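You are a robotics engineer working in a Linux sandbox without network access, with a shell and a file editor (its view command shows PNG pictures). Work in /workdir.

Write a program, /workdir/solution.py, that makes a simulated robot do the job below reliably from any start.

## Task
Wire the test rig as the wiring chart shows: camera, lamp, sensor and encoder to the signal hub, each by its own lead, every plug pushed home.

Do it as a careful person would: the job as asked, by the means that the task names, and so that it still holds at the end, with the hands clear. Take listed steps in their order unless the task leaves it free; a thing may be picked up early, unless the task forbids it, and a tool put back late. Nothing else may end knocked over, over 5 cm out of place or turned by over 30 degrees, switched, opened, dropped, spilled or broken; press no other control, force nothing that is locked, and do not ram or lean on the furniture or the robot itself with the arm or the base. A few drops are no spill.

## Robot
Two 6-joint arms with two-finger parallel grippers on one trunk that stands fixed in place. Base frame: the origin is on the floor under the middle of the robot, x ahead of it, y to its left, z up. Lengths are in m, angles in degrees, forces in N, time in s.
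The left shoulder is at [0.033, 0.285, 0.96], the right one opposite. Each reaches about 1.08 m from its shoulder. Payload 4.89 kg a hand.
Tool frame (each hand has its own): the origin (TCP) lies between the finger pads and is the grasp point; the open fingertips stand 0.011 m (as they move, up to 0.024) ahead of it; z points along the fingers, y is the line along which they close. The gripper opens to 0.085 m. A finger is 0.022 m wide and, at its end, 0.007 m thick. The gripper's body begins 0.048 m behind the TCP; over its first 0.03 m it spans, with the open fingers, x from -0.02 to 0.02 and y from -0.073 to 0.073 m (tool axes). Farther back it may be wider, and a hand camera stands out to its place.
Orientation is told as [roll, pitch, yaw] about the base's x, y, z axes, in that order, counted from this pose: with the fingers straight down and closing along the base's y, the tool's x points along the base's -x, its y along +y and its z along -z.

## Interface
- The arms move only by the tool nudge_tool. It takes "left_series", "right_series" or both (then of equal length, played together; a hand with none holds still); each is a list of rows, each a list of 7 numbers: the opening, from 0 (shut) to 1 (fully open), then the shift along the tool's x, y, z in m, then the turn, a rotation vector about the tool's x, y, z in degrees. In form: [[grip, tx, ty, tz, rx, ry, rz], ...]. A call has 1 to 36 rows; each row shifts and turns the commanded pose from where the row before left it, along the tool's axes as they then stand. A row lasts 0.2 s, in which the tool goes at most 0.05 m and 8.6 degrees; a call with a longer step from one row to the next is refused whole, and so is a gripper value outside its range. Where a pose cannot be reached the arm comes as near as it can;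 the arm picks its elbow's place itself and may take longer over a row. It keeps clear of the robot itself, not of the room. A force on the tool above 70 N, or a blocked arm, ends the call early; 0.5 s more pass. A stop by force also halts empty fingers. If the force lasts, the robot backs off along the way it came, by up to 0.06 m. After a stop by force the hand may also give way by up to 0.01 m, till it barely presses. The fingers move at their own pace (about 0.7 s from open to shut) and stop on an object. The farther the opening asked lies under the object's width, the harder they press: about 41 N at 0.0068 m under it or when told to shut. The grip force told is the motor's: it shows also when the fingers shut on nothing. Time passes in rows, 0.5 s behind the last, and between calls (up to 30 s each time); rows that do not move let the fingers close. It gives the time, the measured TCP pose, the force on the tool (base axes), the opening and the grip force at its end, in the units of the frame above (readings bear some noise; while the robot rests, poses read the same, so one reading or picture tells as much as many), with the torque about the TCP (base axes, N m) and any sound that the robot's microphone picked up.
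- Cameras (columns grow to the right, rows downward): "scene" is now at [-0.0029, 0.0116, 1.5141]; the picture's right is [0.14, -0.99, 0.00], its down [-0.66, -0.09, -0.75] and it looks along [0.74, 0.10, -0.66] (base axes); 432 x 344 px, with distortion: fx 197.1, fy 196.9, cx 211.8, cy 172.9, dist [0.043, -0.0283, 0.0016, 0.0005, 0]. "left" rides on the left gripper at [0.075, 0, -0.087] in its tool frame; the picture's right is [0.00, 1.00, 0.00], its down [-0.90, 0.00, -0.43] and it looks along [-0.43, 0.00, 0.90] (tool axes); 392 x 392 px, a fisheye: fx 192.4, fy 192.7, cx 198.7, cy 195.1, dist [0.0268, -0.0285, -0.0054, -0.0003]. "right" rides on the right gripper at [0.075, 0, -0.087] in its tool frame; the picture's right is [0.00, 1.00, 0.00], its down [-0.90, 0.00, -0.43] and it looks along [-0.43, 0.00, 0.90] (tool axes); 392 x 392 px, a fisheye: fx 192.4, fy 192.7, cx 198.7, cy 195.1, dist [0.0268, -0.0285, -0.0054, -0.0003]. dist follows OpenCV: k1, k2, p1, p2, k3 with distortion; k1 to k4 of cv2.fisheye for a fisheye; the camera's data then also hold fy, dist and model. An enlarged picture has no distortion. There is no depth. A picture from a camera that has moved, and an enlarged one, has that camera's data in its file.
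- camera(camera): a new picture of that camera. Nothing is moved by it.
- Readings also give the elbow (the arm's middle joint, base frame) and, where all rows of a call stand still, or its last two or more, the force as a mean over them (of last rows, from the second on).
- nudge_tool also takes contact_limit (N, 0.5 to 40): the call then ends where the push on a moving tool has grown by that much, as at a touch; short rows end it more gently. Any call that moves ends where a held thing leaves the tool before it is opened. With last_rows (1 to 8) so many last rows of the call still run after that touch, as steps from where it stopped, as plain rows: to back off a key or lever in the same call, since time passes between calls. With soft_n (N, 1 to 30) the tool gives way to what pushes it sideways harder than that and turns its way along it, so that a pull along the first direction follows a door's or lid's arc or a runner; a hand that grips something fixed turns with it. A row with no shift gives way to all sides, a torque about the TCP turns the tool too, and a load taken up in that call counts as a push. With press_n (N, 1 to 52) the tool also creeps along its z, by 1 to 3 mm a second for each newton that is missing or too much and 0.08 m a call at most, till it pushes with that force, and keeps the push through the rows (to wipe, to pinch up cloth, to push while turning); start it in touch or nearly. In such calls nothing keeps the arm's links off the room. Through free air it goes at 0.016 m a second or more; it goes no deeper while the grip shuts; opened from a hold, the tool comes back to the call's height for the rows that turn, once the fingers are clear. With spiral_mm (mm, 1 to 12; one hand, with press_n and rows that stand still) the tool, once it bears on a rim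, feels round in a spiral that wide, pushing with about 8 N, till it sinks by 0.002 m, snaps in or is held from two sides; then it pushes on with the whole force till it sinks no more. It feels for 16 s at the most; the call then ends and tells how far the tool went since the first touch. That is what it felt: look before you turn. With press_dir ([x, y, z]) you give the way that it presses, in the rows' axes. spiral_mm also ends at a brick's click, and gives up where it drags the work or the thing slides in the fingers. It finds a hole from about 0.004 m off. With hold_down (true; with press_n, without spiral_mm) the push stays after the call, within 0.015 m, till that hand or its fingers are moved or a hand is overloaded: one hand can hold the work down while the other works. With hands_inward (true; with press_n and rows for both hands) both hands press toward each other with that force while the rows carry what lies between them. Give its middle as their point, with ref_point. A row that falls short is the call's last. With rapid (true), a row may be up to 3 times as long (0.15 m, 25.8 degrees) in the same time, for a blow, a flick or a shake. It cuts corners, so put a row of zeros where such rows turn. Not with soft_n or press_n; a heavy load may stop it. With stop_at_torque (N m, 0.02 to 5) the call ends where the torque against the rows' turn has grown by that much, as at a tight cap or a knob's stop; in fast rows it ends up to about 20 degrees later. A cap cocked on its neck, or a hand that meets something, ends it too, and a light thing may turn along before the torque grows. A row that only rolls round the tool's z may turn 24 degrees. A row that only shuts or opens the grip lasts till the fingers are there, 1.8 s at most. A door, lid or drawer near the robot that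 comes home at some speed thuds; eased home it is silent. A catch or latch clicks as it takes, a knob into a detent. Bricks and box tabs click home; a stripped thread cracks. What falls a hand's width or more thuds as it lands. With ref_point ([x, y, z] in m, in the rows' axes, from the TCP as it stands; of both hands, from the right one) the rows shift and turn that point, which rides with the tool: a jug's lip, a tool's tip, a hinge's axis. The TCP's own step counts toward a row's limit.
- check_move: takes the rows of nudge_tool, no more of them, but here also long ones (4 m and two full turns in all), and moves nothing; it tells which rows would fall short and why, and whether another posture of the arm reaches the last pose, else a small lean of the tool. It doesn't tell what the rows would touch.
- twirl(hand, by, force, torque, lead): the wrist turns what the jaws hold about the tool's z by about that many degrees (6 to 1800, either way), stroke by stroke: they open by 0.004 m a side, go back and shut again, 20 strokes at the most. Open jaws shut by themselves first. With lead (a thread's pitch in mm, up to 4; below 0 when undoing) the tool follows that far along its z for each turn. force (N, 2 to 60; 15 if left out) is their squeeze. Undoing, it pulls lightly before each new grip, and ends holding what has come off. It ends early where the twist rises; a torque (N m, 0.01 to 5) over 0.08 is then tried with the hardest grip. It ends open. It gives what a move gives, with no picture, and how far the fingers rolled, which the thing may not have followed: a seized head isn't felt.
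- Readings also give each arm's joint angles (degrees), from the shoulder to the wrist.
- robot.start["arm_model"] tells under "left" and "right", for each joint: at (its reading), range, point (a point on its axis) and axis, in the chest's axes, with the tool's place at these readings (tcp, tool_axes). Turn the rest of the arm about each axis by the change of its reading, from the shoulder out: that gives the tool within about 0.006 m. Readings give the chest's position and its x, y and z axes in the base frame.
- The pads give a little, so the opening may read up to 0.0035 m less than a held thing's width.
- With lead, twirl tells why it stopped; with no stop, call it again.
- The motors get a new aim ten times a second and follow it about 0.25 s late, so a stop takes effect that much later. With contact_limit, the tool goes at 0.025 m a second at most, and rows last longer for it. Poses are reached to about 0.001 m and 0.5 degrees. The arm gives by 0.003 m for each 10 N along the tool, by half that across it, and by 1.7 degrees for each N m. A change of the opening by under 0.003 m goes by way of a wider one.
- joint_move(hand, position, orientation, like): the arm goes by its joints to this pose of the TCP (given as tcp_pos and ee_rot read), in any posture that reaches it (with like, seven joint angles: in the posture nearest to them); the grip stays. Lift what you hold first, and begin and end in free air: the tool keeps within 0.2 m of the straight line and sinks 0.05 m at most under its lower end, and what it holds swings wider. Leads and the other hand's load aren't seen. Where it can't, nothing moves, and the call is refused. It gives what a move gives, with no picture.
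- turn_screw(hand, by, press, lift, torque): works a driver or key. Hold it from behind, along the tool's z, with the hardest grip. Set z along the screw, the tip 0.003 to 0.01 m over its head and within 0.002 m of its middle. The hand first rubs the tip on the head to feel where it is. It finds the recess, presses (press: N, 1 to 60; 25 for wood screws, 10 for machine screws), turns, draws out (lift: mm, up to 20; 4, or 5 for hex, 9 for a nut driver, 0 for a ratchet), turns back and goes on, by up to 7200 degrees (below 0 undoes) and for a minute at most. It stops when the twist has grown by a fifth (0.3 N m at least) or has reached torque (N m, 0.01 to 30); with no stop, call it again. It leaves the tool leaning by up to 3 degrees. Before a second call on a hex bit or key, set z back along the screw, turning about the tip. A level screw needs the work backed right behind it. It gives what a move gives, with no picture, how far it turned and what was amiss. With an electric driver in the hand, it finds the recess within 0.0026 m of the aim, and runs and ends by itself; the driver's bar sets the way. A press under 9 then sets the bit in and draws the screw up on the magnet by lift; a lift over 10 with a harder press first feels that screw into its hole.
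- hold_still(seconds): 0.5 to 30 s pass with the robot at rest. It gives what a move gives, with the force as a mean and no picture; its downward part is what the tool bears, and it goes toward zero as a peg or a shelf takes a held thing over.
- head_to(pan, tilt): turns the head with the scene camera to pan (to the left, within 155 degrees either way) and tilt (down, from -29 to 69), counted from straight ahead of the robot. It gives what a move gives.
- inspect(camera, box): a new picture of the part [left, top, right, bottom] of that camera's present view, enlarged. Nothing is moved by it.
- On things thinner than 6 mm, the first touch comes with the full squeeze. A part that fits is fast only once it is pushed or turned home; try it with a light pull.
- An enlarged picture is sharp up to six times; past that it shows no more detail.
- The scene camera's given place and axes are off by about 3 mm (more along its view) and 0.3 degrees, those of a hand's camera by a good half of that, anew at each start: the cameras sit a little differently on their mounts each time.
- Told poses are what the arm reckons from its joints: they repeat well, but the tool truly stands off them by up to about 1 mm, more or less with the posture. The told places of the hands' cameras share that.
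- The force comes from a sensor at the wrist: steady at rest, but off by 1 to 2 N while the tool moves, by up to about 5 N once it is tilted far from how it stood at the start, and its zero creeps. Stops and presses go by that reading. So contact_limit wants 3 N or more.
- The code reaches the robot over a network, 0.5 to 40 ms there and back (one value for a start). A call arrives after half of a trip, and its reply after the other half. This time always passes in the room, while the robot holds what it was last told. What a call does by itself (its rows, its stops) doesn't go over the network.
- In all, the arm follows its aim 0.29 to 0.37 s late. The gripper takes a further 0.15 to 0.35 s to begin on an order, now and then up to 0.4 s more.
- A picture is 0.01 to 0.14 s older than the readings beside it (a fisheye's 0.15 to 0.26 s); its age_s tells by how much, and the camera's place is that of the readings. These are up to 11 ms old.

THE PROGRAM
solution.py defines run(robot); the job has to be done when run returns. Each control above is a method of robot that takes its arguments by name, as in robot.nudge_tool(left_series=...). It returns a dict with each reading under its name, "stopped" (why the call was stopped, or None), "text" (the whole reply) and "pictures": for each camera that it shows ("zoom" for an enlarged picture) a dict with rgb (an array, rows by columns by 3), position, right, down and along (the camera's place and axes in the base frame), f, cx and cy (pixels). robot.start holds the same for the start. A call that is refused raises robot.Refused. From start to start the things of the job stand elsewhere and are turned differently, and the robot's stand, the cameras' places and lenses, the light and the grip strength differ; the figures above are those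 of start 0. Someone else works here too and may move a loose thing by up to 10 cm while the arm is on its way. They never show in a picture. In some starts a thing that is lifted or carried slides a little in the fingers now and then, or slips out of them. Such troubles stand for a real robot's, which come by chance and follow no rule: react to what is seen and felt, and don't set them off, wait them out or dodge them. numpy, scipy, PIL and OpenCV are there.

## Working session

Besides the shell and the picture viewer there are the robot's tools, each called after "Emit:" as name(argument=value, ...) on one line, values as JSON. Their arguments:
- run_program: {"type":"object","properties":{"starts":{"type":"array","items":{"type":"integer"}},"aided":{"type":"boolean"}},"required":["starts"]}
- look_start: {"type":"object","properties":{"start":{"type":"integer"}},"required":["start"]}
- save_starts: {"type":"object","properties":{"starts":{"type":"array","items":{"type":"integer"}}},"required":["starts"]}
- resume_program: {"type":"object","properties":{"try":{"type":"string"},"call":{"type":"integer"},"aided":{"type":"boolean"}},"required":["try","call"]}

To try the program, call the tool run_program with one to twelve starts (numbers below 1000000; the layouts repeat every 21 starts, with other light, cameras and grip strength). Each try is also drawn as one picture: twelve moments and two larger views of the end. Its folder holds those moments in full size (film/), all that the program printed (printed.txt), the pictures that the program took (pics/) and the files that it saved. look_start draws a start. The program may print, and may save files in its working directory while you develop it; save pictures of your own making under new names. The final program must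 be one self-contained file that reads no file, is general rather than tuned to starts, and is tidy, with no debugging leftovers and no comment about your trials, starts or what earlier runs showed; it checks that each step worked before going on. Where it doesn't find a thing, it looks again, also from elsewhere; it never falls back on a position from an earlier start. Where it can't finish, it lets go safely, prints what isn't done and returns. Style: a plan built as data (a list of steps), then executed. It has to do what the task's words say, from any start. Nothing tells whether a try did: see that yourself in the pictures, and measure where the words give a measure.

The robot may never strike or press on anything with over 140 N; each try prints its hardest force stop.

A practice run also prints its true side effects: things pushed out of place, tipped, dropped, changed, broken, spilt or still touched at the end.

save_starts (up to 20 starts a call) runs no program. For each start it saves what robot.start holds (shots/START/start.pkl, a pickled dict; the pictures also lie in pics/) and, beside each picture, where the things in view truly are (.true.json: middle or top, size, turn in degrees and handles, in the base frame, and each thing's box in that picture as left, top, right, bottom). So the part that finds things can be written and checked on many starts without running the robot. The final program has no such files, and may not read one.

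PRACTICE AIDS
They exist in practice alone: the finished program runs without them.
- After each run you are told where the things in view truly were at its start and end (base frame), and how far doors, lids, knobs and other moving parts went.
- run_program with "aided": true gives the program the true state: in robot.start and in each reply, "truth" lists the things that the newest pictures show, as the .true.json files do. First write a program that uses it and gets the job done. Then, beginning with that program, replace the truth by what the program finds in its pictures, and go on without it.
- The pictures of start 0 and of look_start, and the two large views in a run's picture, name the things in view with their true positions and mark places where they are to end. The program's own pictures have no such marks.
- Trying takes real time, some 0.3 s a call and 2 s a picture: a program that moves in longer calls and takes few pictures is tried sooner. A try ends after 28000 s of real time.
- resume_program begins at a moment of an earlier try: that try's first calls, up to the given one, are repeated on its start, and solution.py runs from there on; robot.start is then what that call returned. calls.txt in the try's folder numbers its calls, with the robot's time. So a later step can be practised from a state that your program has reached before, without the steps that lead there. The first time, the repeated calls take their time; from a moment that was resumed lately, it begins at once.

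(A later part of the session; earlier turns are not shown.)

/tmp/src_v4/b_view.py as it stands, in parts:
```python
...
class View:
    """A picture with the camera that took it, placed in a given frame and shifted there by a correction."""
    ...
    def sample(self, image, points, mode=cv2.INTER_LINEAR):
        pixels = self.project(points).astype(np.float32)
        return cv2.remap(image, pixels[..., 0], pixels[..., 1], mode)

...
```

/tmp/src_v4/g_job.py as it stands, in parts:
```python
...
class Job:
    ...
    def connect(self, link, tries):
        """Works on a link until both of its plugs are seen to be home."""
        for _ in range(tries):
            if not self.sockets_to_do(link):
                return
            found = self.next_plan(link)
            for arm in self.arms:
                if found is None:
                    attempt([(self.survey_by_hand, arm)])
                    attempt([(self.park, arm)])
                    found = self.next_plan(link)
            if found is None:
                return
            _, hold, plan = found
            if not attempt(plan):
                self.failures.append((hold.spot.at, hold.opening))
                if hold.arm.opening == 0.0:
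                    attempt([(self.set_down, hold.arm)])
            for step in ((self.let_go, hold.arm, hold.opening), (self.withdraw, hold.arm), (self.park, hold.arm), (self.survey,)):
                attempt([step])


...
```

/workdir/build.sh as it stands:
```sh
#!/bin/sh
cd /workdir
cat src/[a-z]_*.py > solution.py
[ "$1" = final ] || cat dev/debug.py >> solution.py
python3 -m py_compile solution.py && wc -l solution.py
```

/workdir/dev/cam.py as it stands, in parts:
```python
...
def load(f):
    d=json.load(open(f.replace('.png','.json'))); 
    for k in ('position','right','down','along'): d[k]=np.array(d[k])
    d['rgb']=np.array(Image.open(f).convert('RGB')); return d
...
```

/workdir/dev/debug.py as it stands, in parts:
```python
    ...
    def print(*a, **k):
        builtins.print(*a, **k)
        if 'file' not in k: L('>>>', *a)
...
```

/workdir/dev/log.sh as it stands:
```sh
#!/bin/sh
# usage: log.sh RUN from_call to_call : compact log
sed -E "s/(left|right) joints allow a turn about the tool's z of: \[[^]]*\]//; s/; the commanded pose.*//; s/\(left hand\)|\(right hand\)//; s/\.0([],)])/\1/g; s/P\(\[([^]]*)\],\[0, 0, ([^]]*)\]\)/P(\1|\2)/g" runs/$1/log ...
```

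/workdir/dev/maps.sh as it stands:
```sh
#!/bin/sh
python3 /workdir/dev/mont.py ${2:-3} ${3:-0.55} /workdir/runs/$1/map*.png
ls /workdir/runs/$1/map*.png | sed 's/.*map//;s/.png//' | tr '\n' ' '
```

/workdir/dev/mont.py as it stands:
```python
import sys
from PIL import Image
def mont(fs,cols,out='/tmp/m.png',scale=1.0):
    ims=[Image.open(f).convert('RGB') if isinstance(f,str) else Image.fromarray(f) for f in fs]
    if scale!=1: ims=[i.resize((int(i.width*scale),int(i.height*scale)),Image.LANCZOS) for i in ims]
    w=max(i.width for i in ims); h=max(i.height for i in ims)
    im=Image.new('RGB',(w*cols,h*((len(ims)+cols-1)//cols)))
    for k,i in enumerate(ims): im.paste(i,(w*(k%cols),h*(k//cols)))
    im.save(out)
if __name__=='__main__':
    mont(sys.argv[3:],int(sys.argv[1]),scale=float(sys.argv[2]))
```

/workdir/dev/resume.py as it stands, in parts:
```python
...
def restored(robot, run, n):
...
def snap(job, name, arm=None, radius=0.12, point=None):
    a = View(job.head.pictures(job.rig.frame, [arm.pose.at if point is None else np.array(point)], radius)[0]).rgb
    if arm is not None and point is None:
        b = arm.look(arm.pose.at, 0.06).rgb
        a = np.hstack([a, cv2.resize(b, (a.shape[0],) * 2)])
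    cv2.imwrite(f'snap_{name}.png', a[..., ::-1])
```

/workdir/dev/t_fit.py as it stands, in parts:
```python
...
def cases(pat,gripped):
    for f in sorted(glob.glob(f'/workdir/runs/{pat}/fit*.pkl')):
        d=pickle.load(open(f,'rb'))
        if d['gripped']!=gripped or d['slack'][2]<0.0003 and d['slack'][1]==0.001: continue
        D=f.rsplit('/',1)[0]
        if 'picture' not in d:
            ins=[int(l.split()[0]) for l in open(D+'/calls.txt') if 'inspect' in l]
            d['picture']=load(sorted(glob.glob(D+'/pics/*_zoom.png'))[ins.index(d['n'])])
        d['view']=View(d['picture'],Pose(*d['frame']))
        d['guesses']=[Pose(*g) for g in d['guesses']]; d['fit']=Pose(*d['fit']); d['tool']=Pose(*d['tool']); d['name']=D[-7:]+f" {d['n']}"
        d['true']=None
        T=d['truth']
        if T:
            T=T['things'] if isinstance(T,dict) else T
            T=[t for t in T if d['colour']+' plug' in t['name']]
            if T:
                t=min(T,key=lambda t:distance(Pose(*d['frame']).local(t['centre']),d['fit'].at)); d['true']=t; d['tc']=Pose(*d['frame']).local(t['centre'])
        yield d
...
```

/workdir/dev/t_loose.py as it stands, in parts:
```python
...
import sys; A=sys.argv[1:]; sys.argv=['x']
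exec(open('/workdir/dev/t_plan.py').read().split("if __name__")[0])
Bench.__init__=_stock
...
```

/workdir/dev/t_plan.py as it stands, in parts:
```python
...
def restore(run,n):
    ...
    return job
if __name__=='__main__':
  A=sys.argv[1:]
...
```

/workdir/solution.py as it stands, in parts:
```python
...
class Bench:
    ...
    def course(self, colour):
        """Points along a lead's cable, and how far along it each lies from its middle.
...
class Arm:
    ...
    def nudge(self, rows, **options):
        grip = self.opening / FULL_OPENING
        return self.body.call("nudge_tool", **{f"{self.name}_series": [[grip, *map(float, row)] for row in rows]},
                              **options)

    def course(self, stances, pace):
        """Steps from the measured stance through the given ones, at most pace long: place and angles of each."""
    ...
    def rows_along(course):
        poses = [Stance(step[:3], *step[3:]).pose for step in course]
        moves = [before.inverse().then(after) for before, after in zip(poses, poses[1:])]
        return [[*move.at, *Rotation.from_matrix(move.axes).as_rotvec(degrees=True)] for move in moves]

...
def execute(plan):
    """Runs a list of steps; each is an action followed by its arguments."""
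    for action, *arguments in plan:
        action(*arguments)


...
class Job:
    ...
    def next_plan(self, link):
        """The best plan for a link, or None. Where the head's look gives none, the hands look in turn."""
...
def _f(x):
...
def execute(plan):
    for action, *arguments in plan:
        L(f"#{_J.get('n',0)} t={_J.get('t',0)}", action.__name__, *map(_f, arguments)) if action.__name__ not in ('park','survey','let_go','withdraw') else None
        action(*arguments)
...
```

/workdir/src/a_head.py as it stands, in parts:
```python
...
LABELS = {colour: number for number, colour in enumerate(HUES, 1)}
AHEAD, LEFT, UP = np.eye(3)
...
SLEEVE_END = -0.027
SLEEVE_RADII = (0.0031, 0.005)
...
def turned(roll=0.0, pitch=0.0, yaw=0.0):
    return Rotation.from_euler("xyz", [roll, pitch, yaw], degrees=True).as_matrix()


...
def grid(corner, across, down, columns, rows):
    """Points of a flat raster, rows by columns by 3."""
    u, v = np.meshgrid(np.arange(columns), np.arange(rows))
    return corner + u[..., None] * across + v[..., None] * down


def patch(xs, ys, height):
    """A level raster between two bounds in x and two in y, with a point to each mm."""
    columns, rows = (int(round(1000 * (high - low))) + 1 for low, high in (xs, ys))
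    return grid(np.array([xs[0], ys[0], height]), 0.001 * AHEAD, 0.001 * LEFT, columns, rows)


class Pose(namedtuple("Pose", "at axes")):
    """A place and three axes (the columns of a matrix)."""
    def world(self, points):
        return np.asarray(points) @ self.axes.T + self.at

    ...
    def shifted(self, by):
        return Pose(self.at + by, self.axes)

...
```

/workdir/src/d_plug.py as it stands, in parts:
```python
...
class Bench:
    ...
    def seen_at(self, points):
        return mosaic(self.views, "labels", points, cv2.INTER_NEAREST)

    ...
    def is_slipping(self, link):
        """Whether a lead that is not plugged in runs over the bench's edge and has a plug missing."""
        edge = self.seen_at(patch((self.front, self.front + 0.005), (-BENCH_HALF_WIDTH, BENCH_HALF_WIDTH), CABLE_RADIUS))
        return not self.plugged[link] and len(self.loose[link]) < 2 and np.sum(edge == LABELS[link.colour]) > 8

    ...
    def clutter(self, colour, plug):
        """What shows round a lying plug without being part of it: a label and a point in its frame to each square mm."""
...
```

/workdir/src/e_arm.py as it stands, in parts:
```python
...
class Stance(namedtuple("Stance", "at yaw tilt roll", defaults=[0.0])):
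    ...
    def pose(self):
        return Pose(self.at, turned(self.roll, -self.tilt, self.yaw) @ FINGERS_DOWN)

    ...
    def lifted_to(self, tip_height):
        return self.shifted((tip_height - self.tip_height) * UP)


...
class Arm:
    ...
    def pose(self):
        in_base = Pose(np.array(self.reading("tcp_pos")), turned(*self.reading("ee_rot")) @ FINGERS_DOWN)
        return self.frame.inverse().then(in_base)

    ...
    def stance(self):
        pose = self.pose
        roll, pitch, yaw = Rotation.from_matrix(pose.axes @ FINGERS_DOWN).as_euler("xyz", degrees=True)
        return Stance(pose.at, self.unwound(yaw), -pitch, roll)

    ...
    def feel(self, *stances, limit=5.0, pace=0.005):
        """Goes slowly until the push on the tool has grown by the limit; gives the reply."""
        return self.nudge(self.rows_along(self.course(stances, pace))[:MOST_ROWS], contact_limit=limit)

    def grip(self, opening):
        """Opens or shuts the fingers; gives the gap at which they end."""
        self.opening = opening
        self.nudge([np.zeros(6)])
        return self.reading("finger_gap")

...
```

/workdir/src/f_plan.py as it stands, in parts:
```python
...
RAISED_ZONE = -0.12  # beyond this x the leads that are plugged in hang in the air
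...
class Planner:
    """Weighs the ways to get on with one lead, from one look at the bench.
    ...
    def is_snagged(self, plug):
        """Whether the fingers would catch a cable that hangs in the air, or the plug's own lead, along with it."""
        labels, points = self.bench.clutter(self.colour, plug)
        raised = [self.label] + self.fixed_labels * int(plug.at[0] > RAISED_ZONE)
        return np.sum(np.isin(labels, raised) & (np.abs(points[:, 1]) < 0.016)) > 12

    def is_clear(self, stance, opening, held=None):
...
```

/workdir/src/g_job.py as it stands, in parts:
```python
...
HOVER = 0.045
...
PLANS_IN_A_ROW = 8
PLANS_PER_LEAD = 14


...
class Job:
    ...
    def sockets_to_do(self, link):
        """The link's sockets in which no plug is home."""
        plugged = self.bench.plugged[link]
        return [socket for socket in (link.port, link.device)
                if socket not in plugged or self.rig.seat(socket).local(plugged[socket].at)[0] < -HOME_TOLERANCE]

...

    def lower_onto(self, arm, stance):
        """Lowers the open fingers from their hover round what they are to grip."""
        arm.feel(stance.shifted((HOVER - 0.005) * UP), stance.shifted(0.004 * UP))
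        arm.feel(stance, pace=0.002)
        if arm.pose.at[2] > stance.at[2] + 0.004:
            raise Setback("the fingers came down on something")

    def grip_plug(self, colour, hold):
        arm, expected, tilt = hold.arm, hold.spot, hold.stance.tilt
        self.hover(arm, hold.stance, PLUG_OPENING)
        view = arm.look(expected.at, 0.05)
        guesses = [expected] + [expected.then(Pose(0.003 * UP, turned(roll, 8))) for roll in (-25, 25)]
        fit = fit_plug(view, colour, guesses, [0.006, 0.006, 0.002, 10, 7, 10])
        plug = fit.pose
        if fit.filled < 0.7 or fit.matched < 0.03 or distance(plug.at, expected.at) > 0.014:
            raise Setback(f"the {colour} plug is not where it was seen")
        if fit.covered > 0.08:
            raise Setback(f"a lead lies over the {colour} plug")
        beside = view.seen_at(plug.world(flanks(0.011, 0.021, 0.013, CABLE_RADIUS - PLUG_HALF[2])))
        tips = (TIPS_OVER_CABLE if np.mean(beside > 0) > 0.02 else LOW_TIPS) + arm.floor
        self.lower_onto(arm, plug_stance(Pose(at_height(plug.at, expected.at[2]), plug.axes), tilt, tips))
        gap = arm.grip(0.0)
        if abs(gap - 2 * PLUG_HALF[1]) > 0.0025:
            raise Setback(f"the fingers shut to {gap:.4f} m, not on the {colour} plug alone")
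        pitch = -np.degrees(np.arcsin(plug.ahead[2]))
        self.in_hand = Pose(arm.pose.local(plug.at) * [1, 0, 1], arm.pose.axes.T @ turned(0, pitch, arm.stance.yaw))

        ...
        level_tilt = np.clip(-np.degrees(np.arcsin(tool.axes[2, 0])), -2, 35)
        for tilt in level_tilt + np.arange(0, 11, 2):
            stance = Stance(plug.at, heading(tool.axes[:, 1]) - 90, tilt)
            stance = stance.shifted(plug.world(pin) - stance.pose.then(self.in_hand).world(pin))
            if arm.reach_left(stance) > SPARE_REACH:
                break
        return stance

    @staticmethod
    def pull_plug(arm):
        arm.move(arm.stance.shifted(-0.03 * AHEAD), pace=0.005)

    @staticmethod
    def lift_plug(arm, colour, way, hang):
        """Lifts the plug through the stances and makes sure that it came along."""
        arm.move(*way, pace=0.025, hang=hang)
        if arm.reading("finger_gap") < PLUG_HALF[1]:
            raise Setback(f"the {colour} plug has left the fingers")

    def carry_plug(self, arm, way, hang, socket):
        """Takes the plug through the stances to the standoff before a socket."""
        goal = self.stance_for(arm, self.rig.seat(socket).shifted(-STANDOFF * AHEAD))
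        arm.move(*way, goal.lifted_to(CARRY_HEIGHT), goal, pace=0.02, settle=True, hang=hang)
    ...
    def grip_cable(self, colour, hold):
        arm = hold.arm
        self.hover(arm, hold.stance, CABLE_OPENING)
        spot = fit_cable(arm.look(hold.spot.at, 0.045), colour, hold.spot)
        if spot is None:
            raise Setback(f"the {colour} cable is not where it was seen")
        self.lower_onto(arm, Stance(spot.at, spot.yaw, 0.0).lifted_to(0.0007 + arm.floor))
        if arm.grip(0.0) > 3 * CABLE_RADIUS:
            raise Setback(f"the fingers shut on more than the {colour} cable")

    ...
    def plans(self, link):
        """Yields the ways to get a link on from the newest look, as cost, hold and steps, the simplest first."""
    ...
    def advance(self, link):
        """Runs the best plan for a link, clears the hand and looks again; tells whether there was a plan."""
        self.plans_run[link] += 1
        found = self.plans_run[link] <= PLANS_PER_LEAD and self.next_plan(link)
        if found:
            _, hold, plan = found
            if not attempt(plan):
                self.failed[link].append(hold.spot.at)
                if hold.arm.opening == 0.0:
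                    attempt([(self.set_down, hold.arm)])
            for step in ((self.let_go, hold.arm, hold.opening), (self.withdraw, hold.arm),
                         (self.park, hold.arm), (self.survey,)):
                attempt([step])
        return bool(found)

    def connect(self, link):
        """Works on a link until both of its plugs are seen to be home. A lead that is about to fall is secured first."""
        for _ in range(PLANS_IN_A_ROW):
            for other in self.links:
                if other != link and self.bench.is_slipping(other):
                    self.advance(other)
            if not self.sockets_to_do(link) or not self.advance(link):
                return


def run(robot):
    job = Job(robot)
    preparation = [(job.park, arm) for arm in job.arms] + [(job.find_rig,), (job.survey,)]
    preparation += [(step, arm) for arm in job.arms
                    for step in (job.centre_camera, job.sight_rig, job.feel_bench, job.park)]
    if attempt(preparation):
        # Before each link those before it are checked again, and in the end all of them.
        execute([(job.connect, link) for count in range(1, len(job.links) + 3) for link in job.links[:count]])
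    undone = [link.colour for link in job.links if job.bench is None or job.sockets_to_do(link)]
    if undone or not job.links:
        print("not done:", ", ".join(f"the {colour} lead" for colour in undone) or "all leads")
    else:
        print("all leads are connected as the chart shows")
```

```bash
cd /workdir && dev/maps.sh 024_start4 3 0.55
```

```text
012 049 067 088 106 127 146 164 184 197 215 236 254 268 
```

View /tmp/m.png

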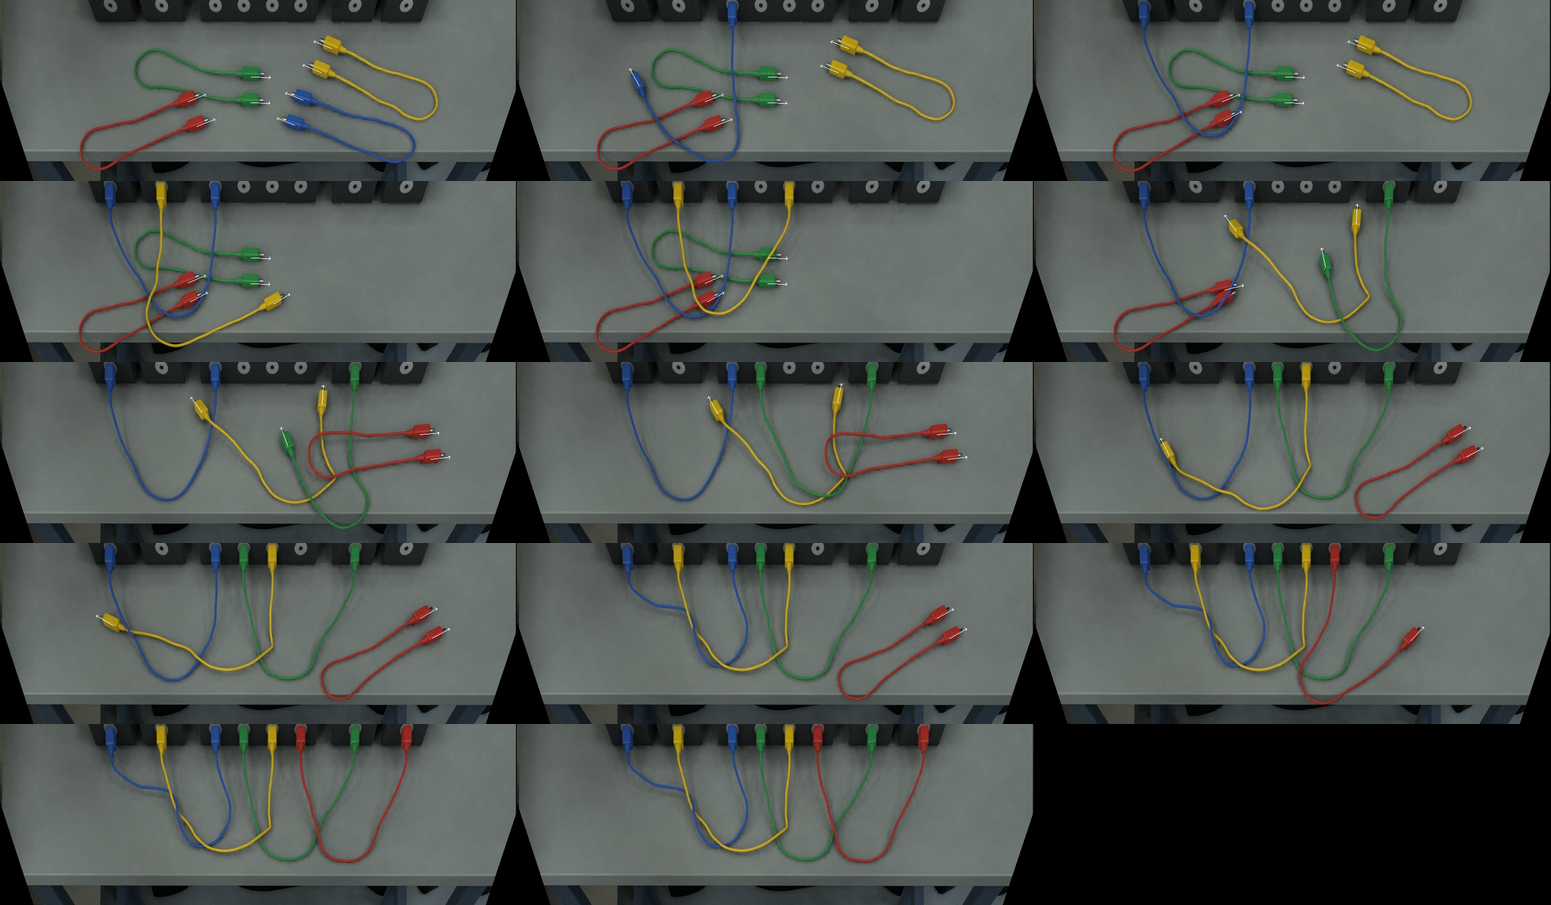

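```bash
cd /workdir && python3 - <<'E'
import glob,re
for f in sorted(glob.glob('runs/0[12][0-9]_*/log.txt')):
    if int(f[5:8])<16: continue
    L=open(f).read().split('\n'); mode=None
    for i,l in enumerate(L):
        if re.match(r'#\d+ t=',l): mode=l.split()[2]; head=l
        if mode in('grip_plug','grip_cable') and 'LIMIT' in l:
            nxt=[x for x in L[i+1:i+4]]
            res=next((re.sub(r'.*gap','gap',x)[:60] for x in nxt if 'gap' in x and 'LIMIT' not in x),'')
            sb=next((x[:70] for x in nxt if '>>>' in x),'')
            print(f[5:16],mode,re.sub(r' +',' ',l)[:100].replace('stopped in ',''),'|',res[:12],sb[13:50])
        if mode=='seat_plug' and 'LIMIT' in l and 'snap' in l: print(f[5:16],'SEAT snap')
E
dev/log.sh 024_start1 120 178 | grep -A1 "stock\|seat_plug \|fit" | grep -v "^--" | cut -c1-150 | head -40
```

```text
018_start10 grip_cable  #314 left S([-172.1, 70.2, 29.2],-0.2,0.1) F[-0.5, 0.7, 2.5] gap 0.0156 row 3 (left hand | gap 0.0156  the fingers came down on something
018_start10 grip_cable  #336 left S([-175.9, 69.9, 27.6],1.8,-0.1) F[-0.4, -0.4, 1.1] gap 0.016 row 3 (left hand | gap 0.0025  
018_start11 grip_plug  #119 left S([-156.5, -40.4, 39.3],76.0,20.0) F[0.3, 1.0, 0.3] gap 0.0252 row 10 (left ha | gap 0.0252  the fingers came down on something
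018_start11 grip_plug  #120 left S([-156.1, -40.4, 39.3],76.0,20.0) F[0.8, 1.7, 0.7] gap 0.0252 row 4 (left han | gap 0.0252  the fingers came down on something
018_start15 grip_cable  #185 right S([-153.5, -266.0, 27.7],-57.2,-0.0) F[-0.1, -0.8, 2.6] gap 0.016 row 3 (righ | gap 0.0032  
023_start10 grip_cable  #252 right S([-98.3, -364.1, 27.8],-3.9,0.1) F[0.4, 0.4, 2.4] gap 0.016 row 3 (right han | gap 0.016  the fingers came down on something
023_start15 grip_cable  #109 left S([-108.1, 265.2, 27.9],-74.9,-0.3) F[-0.3, 0.3, 1.7] gap 0.016 row 3 (left ha | gap 0.0035  
023_start15 grip_plug  #166 left S([-145.2, 130.7, 34.1],-111.6,19.7) F[-0.4, 0.1, 2.1] gap 0.025 row 9 (left h | gap 0.025  the fingers came down on something
023_start15 grip_plug  #167 left S([-145.7, 130.8, 34.1],-111.6,19.7) F[-0.4, 0.8, 1.1] gap 0.025 row 4 (left h | gap 0.025  the fingers came down on something
023_start15 grip_plug  #179 left S([-171.5, 145.8, 33.8],-119.2,29.8) F[-0.7, 0.4, 1.6] gap 0.025 row 3 (left h | gap 0.0032  the fingers shut to 0.0032 m, not on 
024_start2/ grip_cable  #166 left S([-122.2, 324.1, 24.2],-11.2,0.2) F[0.0, 0.4, 1.2] gap 0.016 row 3 (left hand | gap 0.0032  
024_start4/ grip_plug  #187 left S([-140.0, 218.9, 41.2],29.0,19.9) F[0.6, 0.1, -1.4] gap 0.025 row 9 (left han | gap 0.0027 s the fingers shut to 0.0027 m, not on 
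#125 stock front -0.236
       green in {} loose [(-123, -73, 84), (-79, -107, 92)]
      #127 fit P([-121.7, -73.8, 7.5],[-0.2, -0.3, 85.3]) d=P([-0.7, -1.2, -0],[-0.2, -0.3, 1.3]) fill 1.00 cov 0.00 m 0.085
#130 t=247.9 lift_plug right green [S([-123.8, -82.2, 77.3],84,20), S([-100, -82.2, 150],0,20), S([-100, -82.2, 300],8.8,35), S([-100, -82.2, 544],26.
      #136 fit P([-49, 23.8, 29.9],[-0.4, -0.3, -0.1]) d=P([0.3, 0.1, 0.1],[-0.1, -0.3, 0]) fill 0.80 cov 0.00 m 0.023
      ring [0, 0.1, 0.2]
#146 stock front -0.236
       green in {3: 0.4} loose [(-123, -170, -44)]
      #148 fit P([-123.9, -168.9, 7.2],[0.2, -0.7, -44]) d=P([-1.3, 0.7, -0.3],[0.2, -0.7, 0]) fill 1.00 cov 0.00 m 0.087
#151 t=298.3 lift_plug right green [S([-130, -163.9, 75.8],-44,20)] 0.0
      #154 fit P([-49.5, -169.9, 30.4],[-0.2, 0.4, -0]) d=P([0.4, 0.1, 0.2],[-0.1, 0.7, -0]) fill 0.65 cov 0.00 m 0.022
      ring [0, 0.1, -0.2]
#164 stock front -0.236
       red in {} loose [(-129, 199, -68), (-173, 181, -68)]
      #166 fit P([-17.8, 260.5, 31.4],[3.6, 3.1, -0.3]) d=P([-1.5, -0.2, 1.4],[3.6, 3.1, -0.3]) fill 1.00 cov 0.00 m 0.084
#169 t=325.6 seat_plug left 0
      #170 left S([-25.3, 260.6, 50.2],-0.7,19.7) F[-0.3, 0.3, 0.2] gap 0.0152 stopped in row 8 : LIMIT
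#178 stock front -0.236
       red in {} loose [(-173, 181, -68), (-128, 198, -68)]
```

```bash
cd /workdir && cat dev/resume.py dev/exp.sh; dev/log.sh 024_start4 106 113 | cut -c1-250; grep -n "^10[4-7]\|^ *10[4-7]" runs/024_start4/calls.txt | cut -c1-120
```

```text
# ======== resume harness
def restored(robot, run, n):
    D = '/workdir/runs/' + run
    now = dict(robot.start)
    class Proxy:
        start = _pickle.load(open(D + '/start.pkl', 'rb'))
        def __getattr__(self, k): return getattr(robot, k)
    job = Job(Proxy()); _J['n'] = n
    job.body.readings.update(now)
    d = _pickle.load(open(f'{D}/stock{n:03d}.pkl', 'rb'))
    rig = job.rig = Rig.__new__(Rig); rig.frame = Pose(*d['frame']); rig.sockets = d['sockets']; rig.ports = [2,3,4,5]; rig.devices = [0,1,6,7]
    job.links = [Link('blue',0,2), Link('yellow',1,4), Link('green',6,3), Link('red',7,5)]
    for a in job.arms:
        a.frame = Pose(*d['arms'][a.name][0]); a.floor = d['arms'][a.name][1]
        if len(d['arms'][a.name]) > 2: a.camera_error = d['arms'][a.name][2]
        a.opening = PLUG_OPENING
    rig.front = d.get('front', -0.237)
    for l in job.links: job.failed[l] = d.get('failed', {}).get(l.colour, []); job.landed[l] = d.get('landed', {}).get(l.colour, [])
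    _J['pics'] = d['pictures']
    job.bench = Bench([View(p, rig.frame) for p in d['pictures']], rig, job.links)
    job.head.wide = View(job.body.call("camera", camera="scene")["pictures"]["scene"])
    return job
def snap(job, name, arm=None, radius=0.12, point=None):
    a = View(job.head.pictures(job.rig.frame, [arm.pose.at if point is None else np.array(point)], radius)[0]).rgb
    if arm is not None and point is None:
        b = arm.look(arm.pose.at, 0.06).rgb
        a = np.hstack([a, cv2.resize(b, (a.shape[0],) * 2)])
    cv2.imwrite(f'snap_{name}.png', a[..., ::-1])
#!/bin/sh
# usage: exp.sh RUN [cols] [scale] : snapshots and the maps of a resumed experiment
cd /workdir
python3 dev/mont.py ${2:-4} ${3:-0.85} runs/$1/snap_*.png; cp /tmp/m.png /tmp/m1.png; python3 dev/mont.py 3 0.52 $(ls runs/$1/map*.png | tail -n +2)
python3 - <<'P'
from PIL import Image
a=Image.open('/tmp/m1.png');b=Image.open('/tmp/m.png')
c=Image.new('RGB',(max(a.width,b.width),a.height+b.height));c.paste(a,(0,0));c.paste(b,(0,a.height));c.save('/tmp/m.png')
P
#106 stock front -0.236
       green in {} loose [(-146, 15, -92), (-99, 14, -92)]
       red in {} loose [(-145, 129, -68), (-180, 124, -60)]
#106 t=186.5 connect blue
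#106 t=186.5 connect yellow
#106 t=186.5 connect green
      option 0.91 right lift_plug
#106 t=186.5 grip_plug green Hold(c=0.70 right P(-146.3, 14.8, 7.5|-92) t=20)
      #108 fit P([-145.5, 13.7, 5.6],[1.3, -2, -91.6]) d=P([1.1, 0.9, -1.9],[1.3, -2, 0.4]) fill 0.95 cov 0.04 m 0.071
#111 t=198.0 lift_plug right green [S([-146, 24, 77.3],-92,20), S([-100, -215.8, 150],0,20), S([-100, -275.8, 300],4.4,35), S([-100, -275.8, 544],13.3,65)] 0.494
      #112 right S([-99.9, -275.7, 393.6],7.6,46.7) F[-0.8, 1.2, -1.9] gap 0.0164 heard: pop, pop 
#113 t=208.5 lift_plug right green [S([-50, -50, 544],28.2,65)] 0.494
104:104 186.5 s inspect
105:105 186.5 s inspect
106:106 186.6 s inspect
107:107 192.6 s nudge_tool
```

```bash
cd /workdir && cat > /tmp/exp.py <<'E'
def run(robot):
    job = restored(robot,'024_start4',106)
    link = job.links[2]
    cost, hold, plan = job.next_plan(link)
    execute(plan[:1])
    arm = hold.arm
    way = plan[1][3]
    c = arm.course(way, 0.025)
    L(len(c))
    k=0
    for i in range(0, len(c)-1, 3):
        part = c[i:i+4]
        r = arm.nudge(arm.rows_along(part))
        L(i, _f(arm.stance), r[arm.name+'_contact_force'])
        if i>=9:
            snap(job, f'{k:02d}', point=(-0.1,-0.02,0.03), radius=0.27); k+=1
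E
./build.sh && cat dev/resume.py /tmp/exp.py >> solution.py
```

```text
1623 solution.py
```

Emit:
resume_program(try="024_start4", call=106)

```text
start 4: the program ran to its end; ended at 213 s after 27 calls; force stops 0; side effects: green lead a is still touched; picture: runs/025_start4/film.png
truly, at the start (base frame, m): blue lead middle [0.619, -0.181, 0.743]; blue plug middle [0.681, -0.068, 0.747], turned 162.0 degrees; blue plug middle [0.635, -0.053, 0.747], turned 162.0 degrees; yellow lead middle [0.703, -0.226, 0.743]; yellow plug middle [0.776, -0.12, 0.747], turned 156.0 degrees; yellow plug middle [0.733, -0.101, 0.747], turned 156.0 degrees; green lead middle [0.724, 0.152, 0.743]; green plug middle [0.677, 0.03, 0.747], turned -2.0 degrees; green plug middle [0.725, 0.028, 0.747], turned -2.0 degrees; red lead middle [0.612, 0.254, 0.743]; red plug middle [0.633, 0.127, 0.747], turned 20.0 degrees; red plug middle [0.678, 0.144, 0.747], turned 20.0 degrees; wash bowl middle [0.7, 0.62, 0.938], turned 180.0 degrees
truly, at the end (base frame, m): blue lead middle [0.689, 0.18, 0.758]; blue plug middle [0.809, 0.09, 0.77], turned 90.0 degrees; blue plug middle [0.809, 0.275, 0.77], turned 90.0 degrees; yellow lead middle [0.691, 0.053, 0.76]; yellow plug middle [0.794, -0.059, 0.747], turned 67.0 degrees; yellow plug middle [0.808, 0.183, 0.77], turned 94.0 degrees; green lead middle [0.707, -0.266, 1.055]; green plug middle [0.752, -0.257, 1.276], turned 103.0 degrees; green plug middle [0.693, -0.254, 0.825], turned -83.0 degrees; red lead middle [0.612, 0.256, 0.743]; red plug middle [0.646, 0.138, 0.747], turned 30.0 degrees; red plug middle [0.678, 0.144, 0.747], turned 20.0 degrees; wash bowl middle [0.7, 0.62, 0.938], turned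 180.0 degrees
```

```bash
cd /workdir && tail -18 runs/025_start4/log.txt | cut -c1-130; python3 dev/mont.py 4 0.85 runs/025_start4/snap_*.png
```

```text
#107 t=None grip_plug green Hold(c=0.70 right P([-146.3, 14.8, 7.5],[0.0, 0.0, -92.0]) t=20)
      #109 fit P([-145.7, 13.4, 5.5],[1.7, -2.2, -91.5]) d=P([1.4, 0.7, -2.0],[1.7, -2.2, 0.5]) fill 0.95 cov 0.04 m 0.072
      #112 right S([-145.6, 23.0, 30.9],-91.6,20.1) F[2.6, -0.8, 4.5] gap 0.0152 heard: thud 
35
0 S([-143.9, 8.0, 80.6],-85.6,19.9) [0.2, 1.1, 0.3]
3 S([-133.6, -39.7, 95.0],-67.4,19.8) [0.0, 1.6, 0.3]
6 S([-124.2, -88.1, 109.1],-49.3,19.7) [1.8, 2.5, -1.5]
      #116 right S([-115.4, -136.7, 123.1],-30.9,19.6) F[0.1, 0.9, -1.1] gap 0.0152 heard: pop 
9 S([-115.4, -136.7, 123.1],-30.9,19.6) [0.1, 0.9, -1.1]
12 S([-106.3, -183.9, 138.2],-12.5,19.6) [0.0, 1.7, -0.6]
15 S([-99.8, -224.9, 168.4],0.5,21.8) [0.0, 1.0, -1.4]
18 S([-99.9, -250.6, 232.9],2.4,28.1) [-0.3, 1.1, -0.5]
21 S([-99.5, -276.7, 297.1],4.0,34.7) [0.1, 1.6, -1.0]
24 S([-99.2, -276.9, 370.7],7.0,43.4) [-0.1, 2.1, -0.4]
27 S([-98.8, -276.1, 443.5],9.3,52.6) [-0.6, 1.5, -1.3]
30 S([-98.4, -277.4, 516.6],12.2,61.6) [-0.8, 2.2, -1.4]
      #132 right S([-98.0, -277.2, 541.1],12.9,64.6) F[-0.9, 1.6, -0.9] gap 0.0148 
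33 S([-98.0, -277.2, 541.1],12.9,64.6) [-0.9, 1.6, -0.9]
```

View /tmp/m.png

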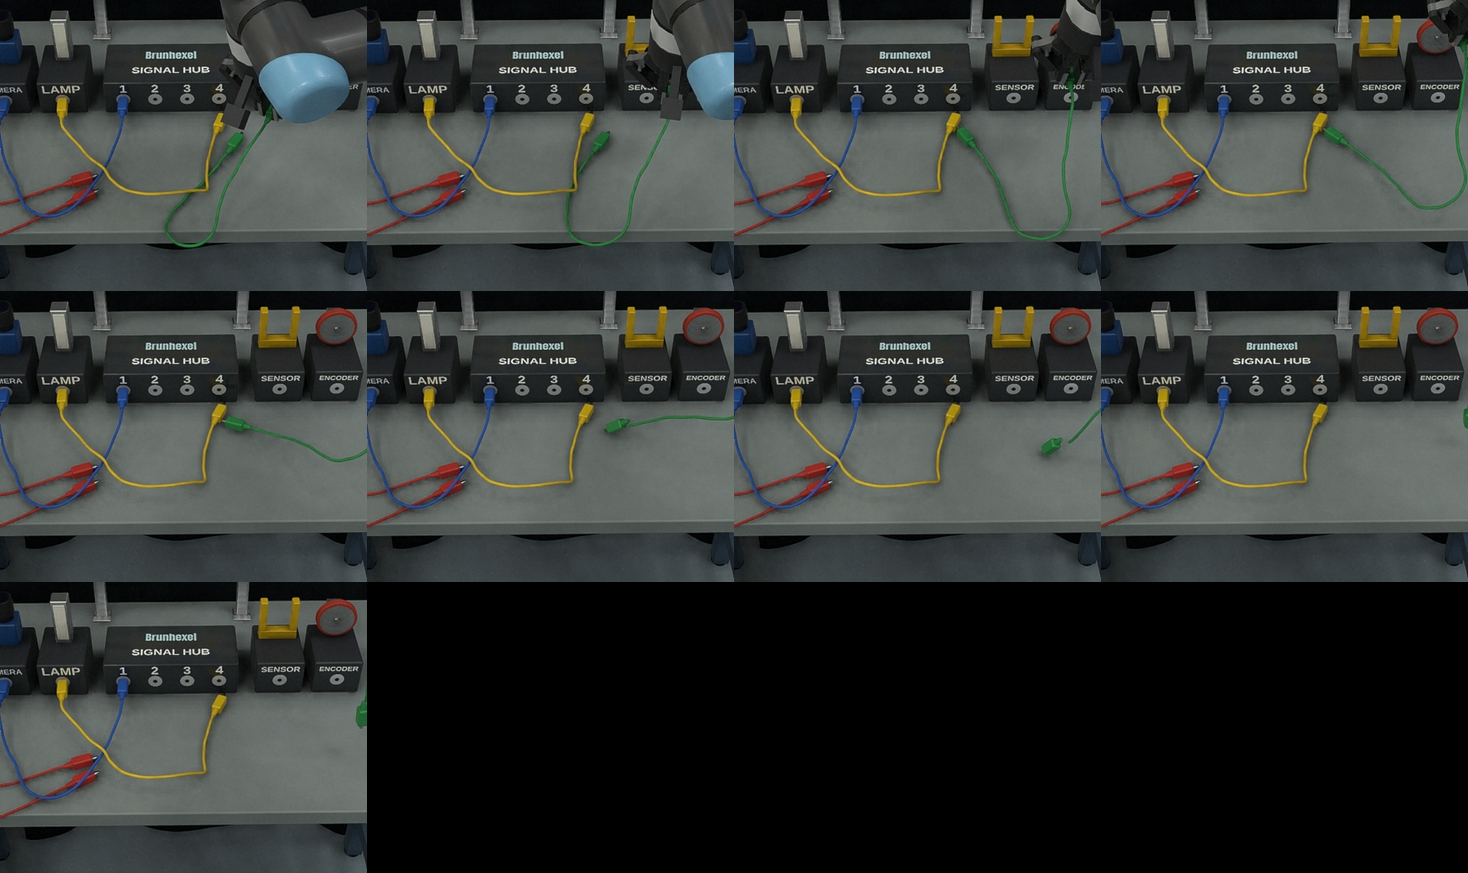

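```bash
cd /workdir && ./build.sh >/dev/null && cat > dev/t_grips.py <<'E'
"""hand pictures of plug grips with another lead near, with the outcome"""
import sys; A=sys.argv[1:]; sys.argv=['x']
exec(open('/workdir/dev/t_plan.py').read().split("if __name__")[0])
import re
tiles=[]
for d in sorted(sum([glob.glob(f'/workdir/runs/{a}*') for a in A],[])):
    if not glob.glob(d+'/start.pkl'): continue
    log=open(d+'/log.txt').read()
    for f in sorted(glob.glob(d+'/fit*.pkl')):
        D=pickle.load(open(f,'rb'))
        if D['gripped'] or D['fit'][0][0]>-0.03: continue
        v=View(D['picture']); v.pose=Pose(*D['camera']); plug=Pose(*D['fit'])
        z=v.seen_at(plug.world(patch((-0.018,0.027),(-0.019,0.019),-0.003)))
        o=np.sum((z>0)&(z!=LABELS[D['colour']]))
        if o<25: continue
        i=log.index(f"#{D['n']} fit"); seg=log[i:log.find('stock',i)]
        gap=re.search(r'gap (0\.0[01]\d*)',seg); tag=('POP ' if 'pop' in seg else '')+('THUD ' if 'thud' in seg else '')+('FAIL' if '>>> setback' in seg else '')
        flat=Pose(plug.at,turned(yaw=plug.yaw))
        pts=flat.world(grid(np.array([0.04,0.035,0]),-0.0005*LEFT,-0.0005*AHEAD,140,160))
        t=v.sample(v.rgb,pts).copy()
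        cv2.putText(t,f"{d[-11:].split('/')[-1].replace('_start','s')[-6:]} {D['n']} x{1000*plug.at[0]:.0f}",(1,10),0,0.36,(255,255,255),1)
        cv2.putText(t,f"{gap[1][2:] if gap else ''} {tag}",(1,155),0,0.4,(255,255,255) if not tag else (255,0,255),1)
        tiles.append(t)
C=11
while len(tiles)%C: tiles.append(tiles[0]*0)
cv2.imwrite('/tmp/m.png',np.vstack([np.hstack(tiles[i:i+C]) for i in range(0,len(tiles),C)])[...,::-1]); print(len(tiles))
E
python3 dev/t_grips.py 016 017 018 023 024
```

```text
22
```

View /tmp/m.png

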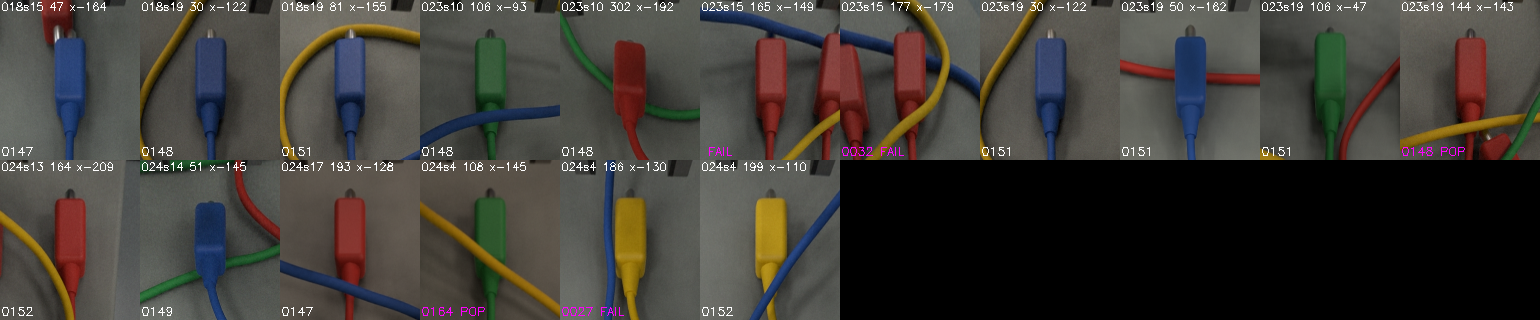

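```bash
cd /workdir && python3 - <<'E'
def sub(p, old, new):
    s=open(p).read(); assert s.count(old)==1, (p, old); open(p,'w').write(s.replace(old,new))
sub('src/f_plan.py','''        """Whether the fingers would catch a cable that hangs in the air, or the plug's own lead, along with it."""
        labels, points = self.bench.clutter(self.colour, plug)
        raised = [self.label] + self.fixed_labels * int(plug.at[0] > RAISED_ZONE)
        return np.sum(np.isin(labels, raised) & (np.abs(points[:, 1]) < 0.016)) > 12
''','''        """Whether the fingers would catch the plug's own cable along with it, or one that is off the bench."""
        labels, points = self.bench.clutter(self.colour, plug)
        over_sleeve = self.bench.seen_at(plug.world(patch((SLEEVE_END, -0.012), (-0.002, 0.002), SLEEVE_RADII[1])))
        raised = [label for label in LABELS.values() if label == self.label or np.mean(over_sleeve == label) > 0.1
                  or (label in self.fixed_labels and plug.at[0] > RAISED_ZONE)]
        return np.sum(np.isin(labels, raised) & (np.abs(points[:, 1]) < 0.016)) > 12
''')
sub('src/g_job.py','''    def lower_onto(self, arm, stance):
        """Lowers the open fingers from their hover round what they are to grip."""
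        arm.feel(stance.shifted((HOVER - 0.005) * UP), stance.shifted(0.004 * UP))
        arm.feel(stance, pace=0.002)
        if arm.pose.at[2] > stance.at[2] + 0.004:
''','''    @staticmethod
    def lower_onto(arm, stance, slack):
        """Lowers the open fingers from their hover round what they are to grip; a touch may stop them short by slack."""
        stopped = (arm.feel(stance.shifted((HOVER - 0.005) * UP), stance.shifted(0.004 * UP))["stopped"]
                   or arm.feel(stance, pace=0.002)["stopped"])
        if stopped and arm.pose.at[2] > stance.at[2] + slack:
''')
sub('src/g_job.py','''plug.axes), tilt, tips))''','''plug.axes), tilt, tips), 0.0015)''')
sub('src/g_job.py','''.lifted_to(0.0007 + arm.floor))''','''.lifted_to(0.0007 + arm.floor), 0.004)''')
sub('src/g_job.py','''        self.plans_run[link] += 1
        found = self.plans_run[link] <= PLANS_PER_LEAD and self.next_plan(link)
        if found:
''','''        found = self.next_plan(link)
        if found:
''')
s=open('src/g_job.py').read()
old=s[s.index("    def connect(self, link):"):s.index("def run(robot):")]
sub('src/g_job.py',old,'''    def due_with(self, link):
        """The leads that are about to fall off the bench, then the links up to this one that are not done."""
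        return ([other for other in self.links if self.bench.is_slipping(other)]
                + [other for other in self.links[:self.links.index(link) + 1] if self.sockets_to_do(other)])

    def connect(self, link):
        """Works until the plugs of a link, and of the links before it, are seen to be home."""
        allowed = {other: min(self.plans_run[other] + PLANS_IN_A_ROW, PLANS_PER_LEAD) for other in self.links}
        while due := next((other for other in self.due_with(link) if self.plans_run[other] < allowed[other]), None):
            self.plans_run[due] += 1
            if not self.advance(due):
                allowed[due] = 0


''')
sub('src/g_job.py','''        # Before each link those before it are checked again, and in the end all of them.
        execute([(job.connect, link) for count in range(1, len(job.links) + 3) for link in job.links[:count]])
''','''        execute([(job.connect, link) for link in job.links + job.links[-1:] * LAST_ROUNDS])
''')
sub('src/g_job.py','PLANS_PER_LEAD = 14\n','PLANS_PER_LEAD = 16\nLAST_ROUNDS = 2\n')
E
./build.sh; cat > /tmp/t.py <<'E'
import sys; sys.argv=['x']
exec(open('/workdir/dev/t_plan.py').read().split("if __name__")[0])
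for run,n,c in [('023_start10',104,'green'),('023_start15',163,'red'),('023_start15',175,'red'),('023_start19',142,'red'),('024_start13',162,'red'),('024_start14',49,'blue'),('024_start17',191,'red'),('024_start4',106,'green'),('024_start4',184,'yellow'),('024_start4',197,'yellow'),('023_start19',48,'blue')]:
    job=restore(run,n); l=[l for l in job.links if l.colour==c][0]
    P=Planner(job.rig,job.arms,job.bench,l,[],[])
    print(run,n,c,[(round(1000*p.at[0]),round(1000*p.at[1]),bool(P.is_snagged(p))) for p in P.loose],[f"{o[0]:.1f} {o[2][0][0].__name__[5:]} {1000*o[1].spot.at[0]:.0f},{1000*o[1].spot.at[1]:.0f}" for o in job.plans(l)])
E
python3 /tmp/t.py
```

```text
1629 solution.py
023_start10 104 green [(-51, 26, False), (-92, 51, False)] ['0.3 plug -92,51', '5.2 cable -61,234']
023_start15 163 red [(-150, 121, False), (-178, 132, True)] ['0.7 plug -150,121', '5.0 cable -100,331']
023_start15 175 red [(-150, 121, False), (-178, 133, True)] ['2.7 plug -150,121', '5.0 cable -100,331']
023_start19 142 red [(-141, -33, False), (-121, 13, False)] ['0.0 plug -141,-33', '5.1 cable -64,140']
024_start13 162 red [(-210, 31, False), (-167, 34, False)] ['0.7 plug -210,31', '5.0 cable -210,246']
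024_start14 49 blue [(-143, 262, False)] ['0.7 plug -143,262', '4.1 plug -15,75']
024_start17 191 red [(-128, 85, False), (-167, 144, False)] ['0.0 plug -128,85', '5.4 cable -47,306']
024_start4 106 green [(-146, 15, True), (-99, 14, True)] ['5.9 plug -146,15', '4.7 cable -80,222']
024_start4 184 yellow [(-129, 224, False)] ['0.7 plug -129,224', '4.6 plug -15,-24']
024_start4 197 yellow [(-109, 265, False)] ['0.7 plug -109,265', '4.8 plug -15,-25']
023_start19 48 blue [(-159, 115, False)] ['0.7 plug -159,115', '3.5 plug -15,75']
```

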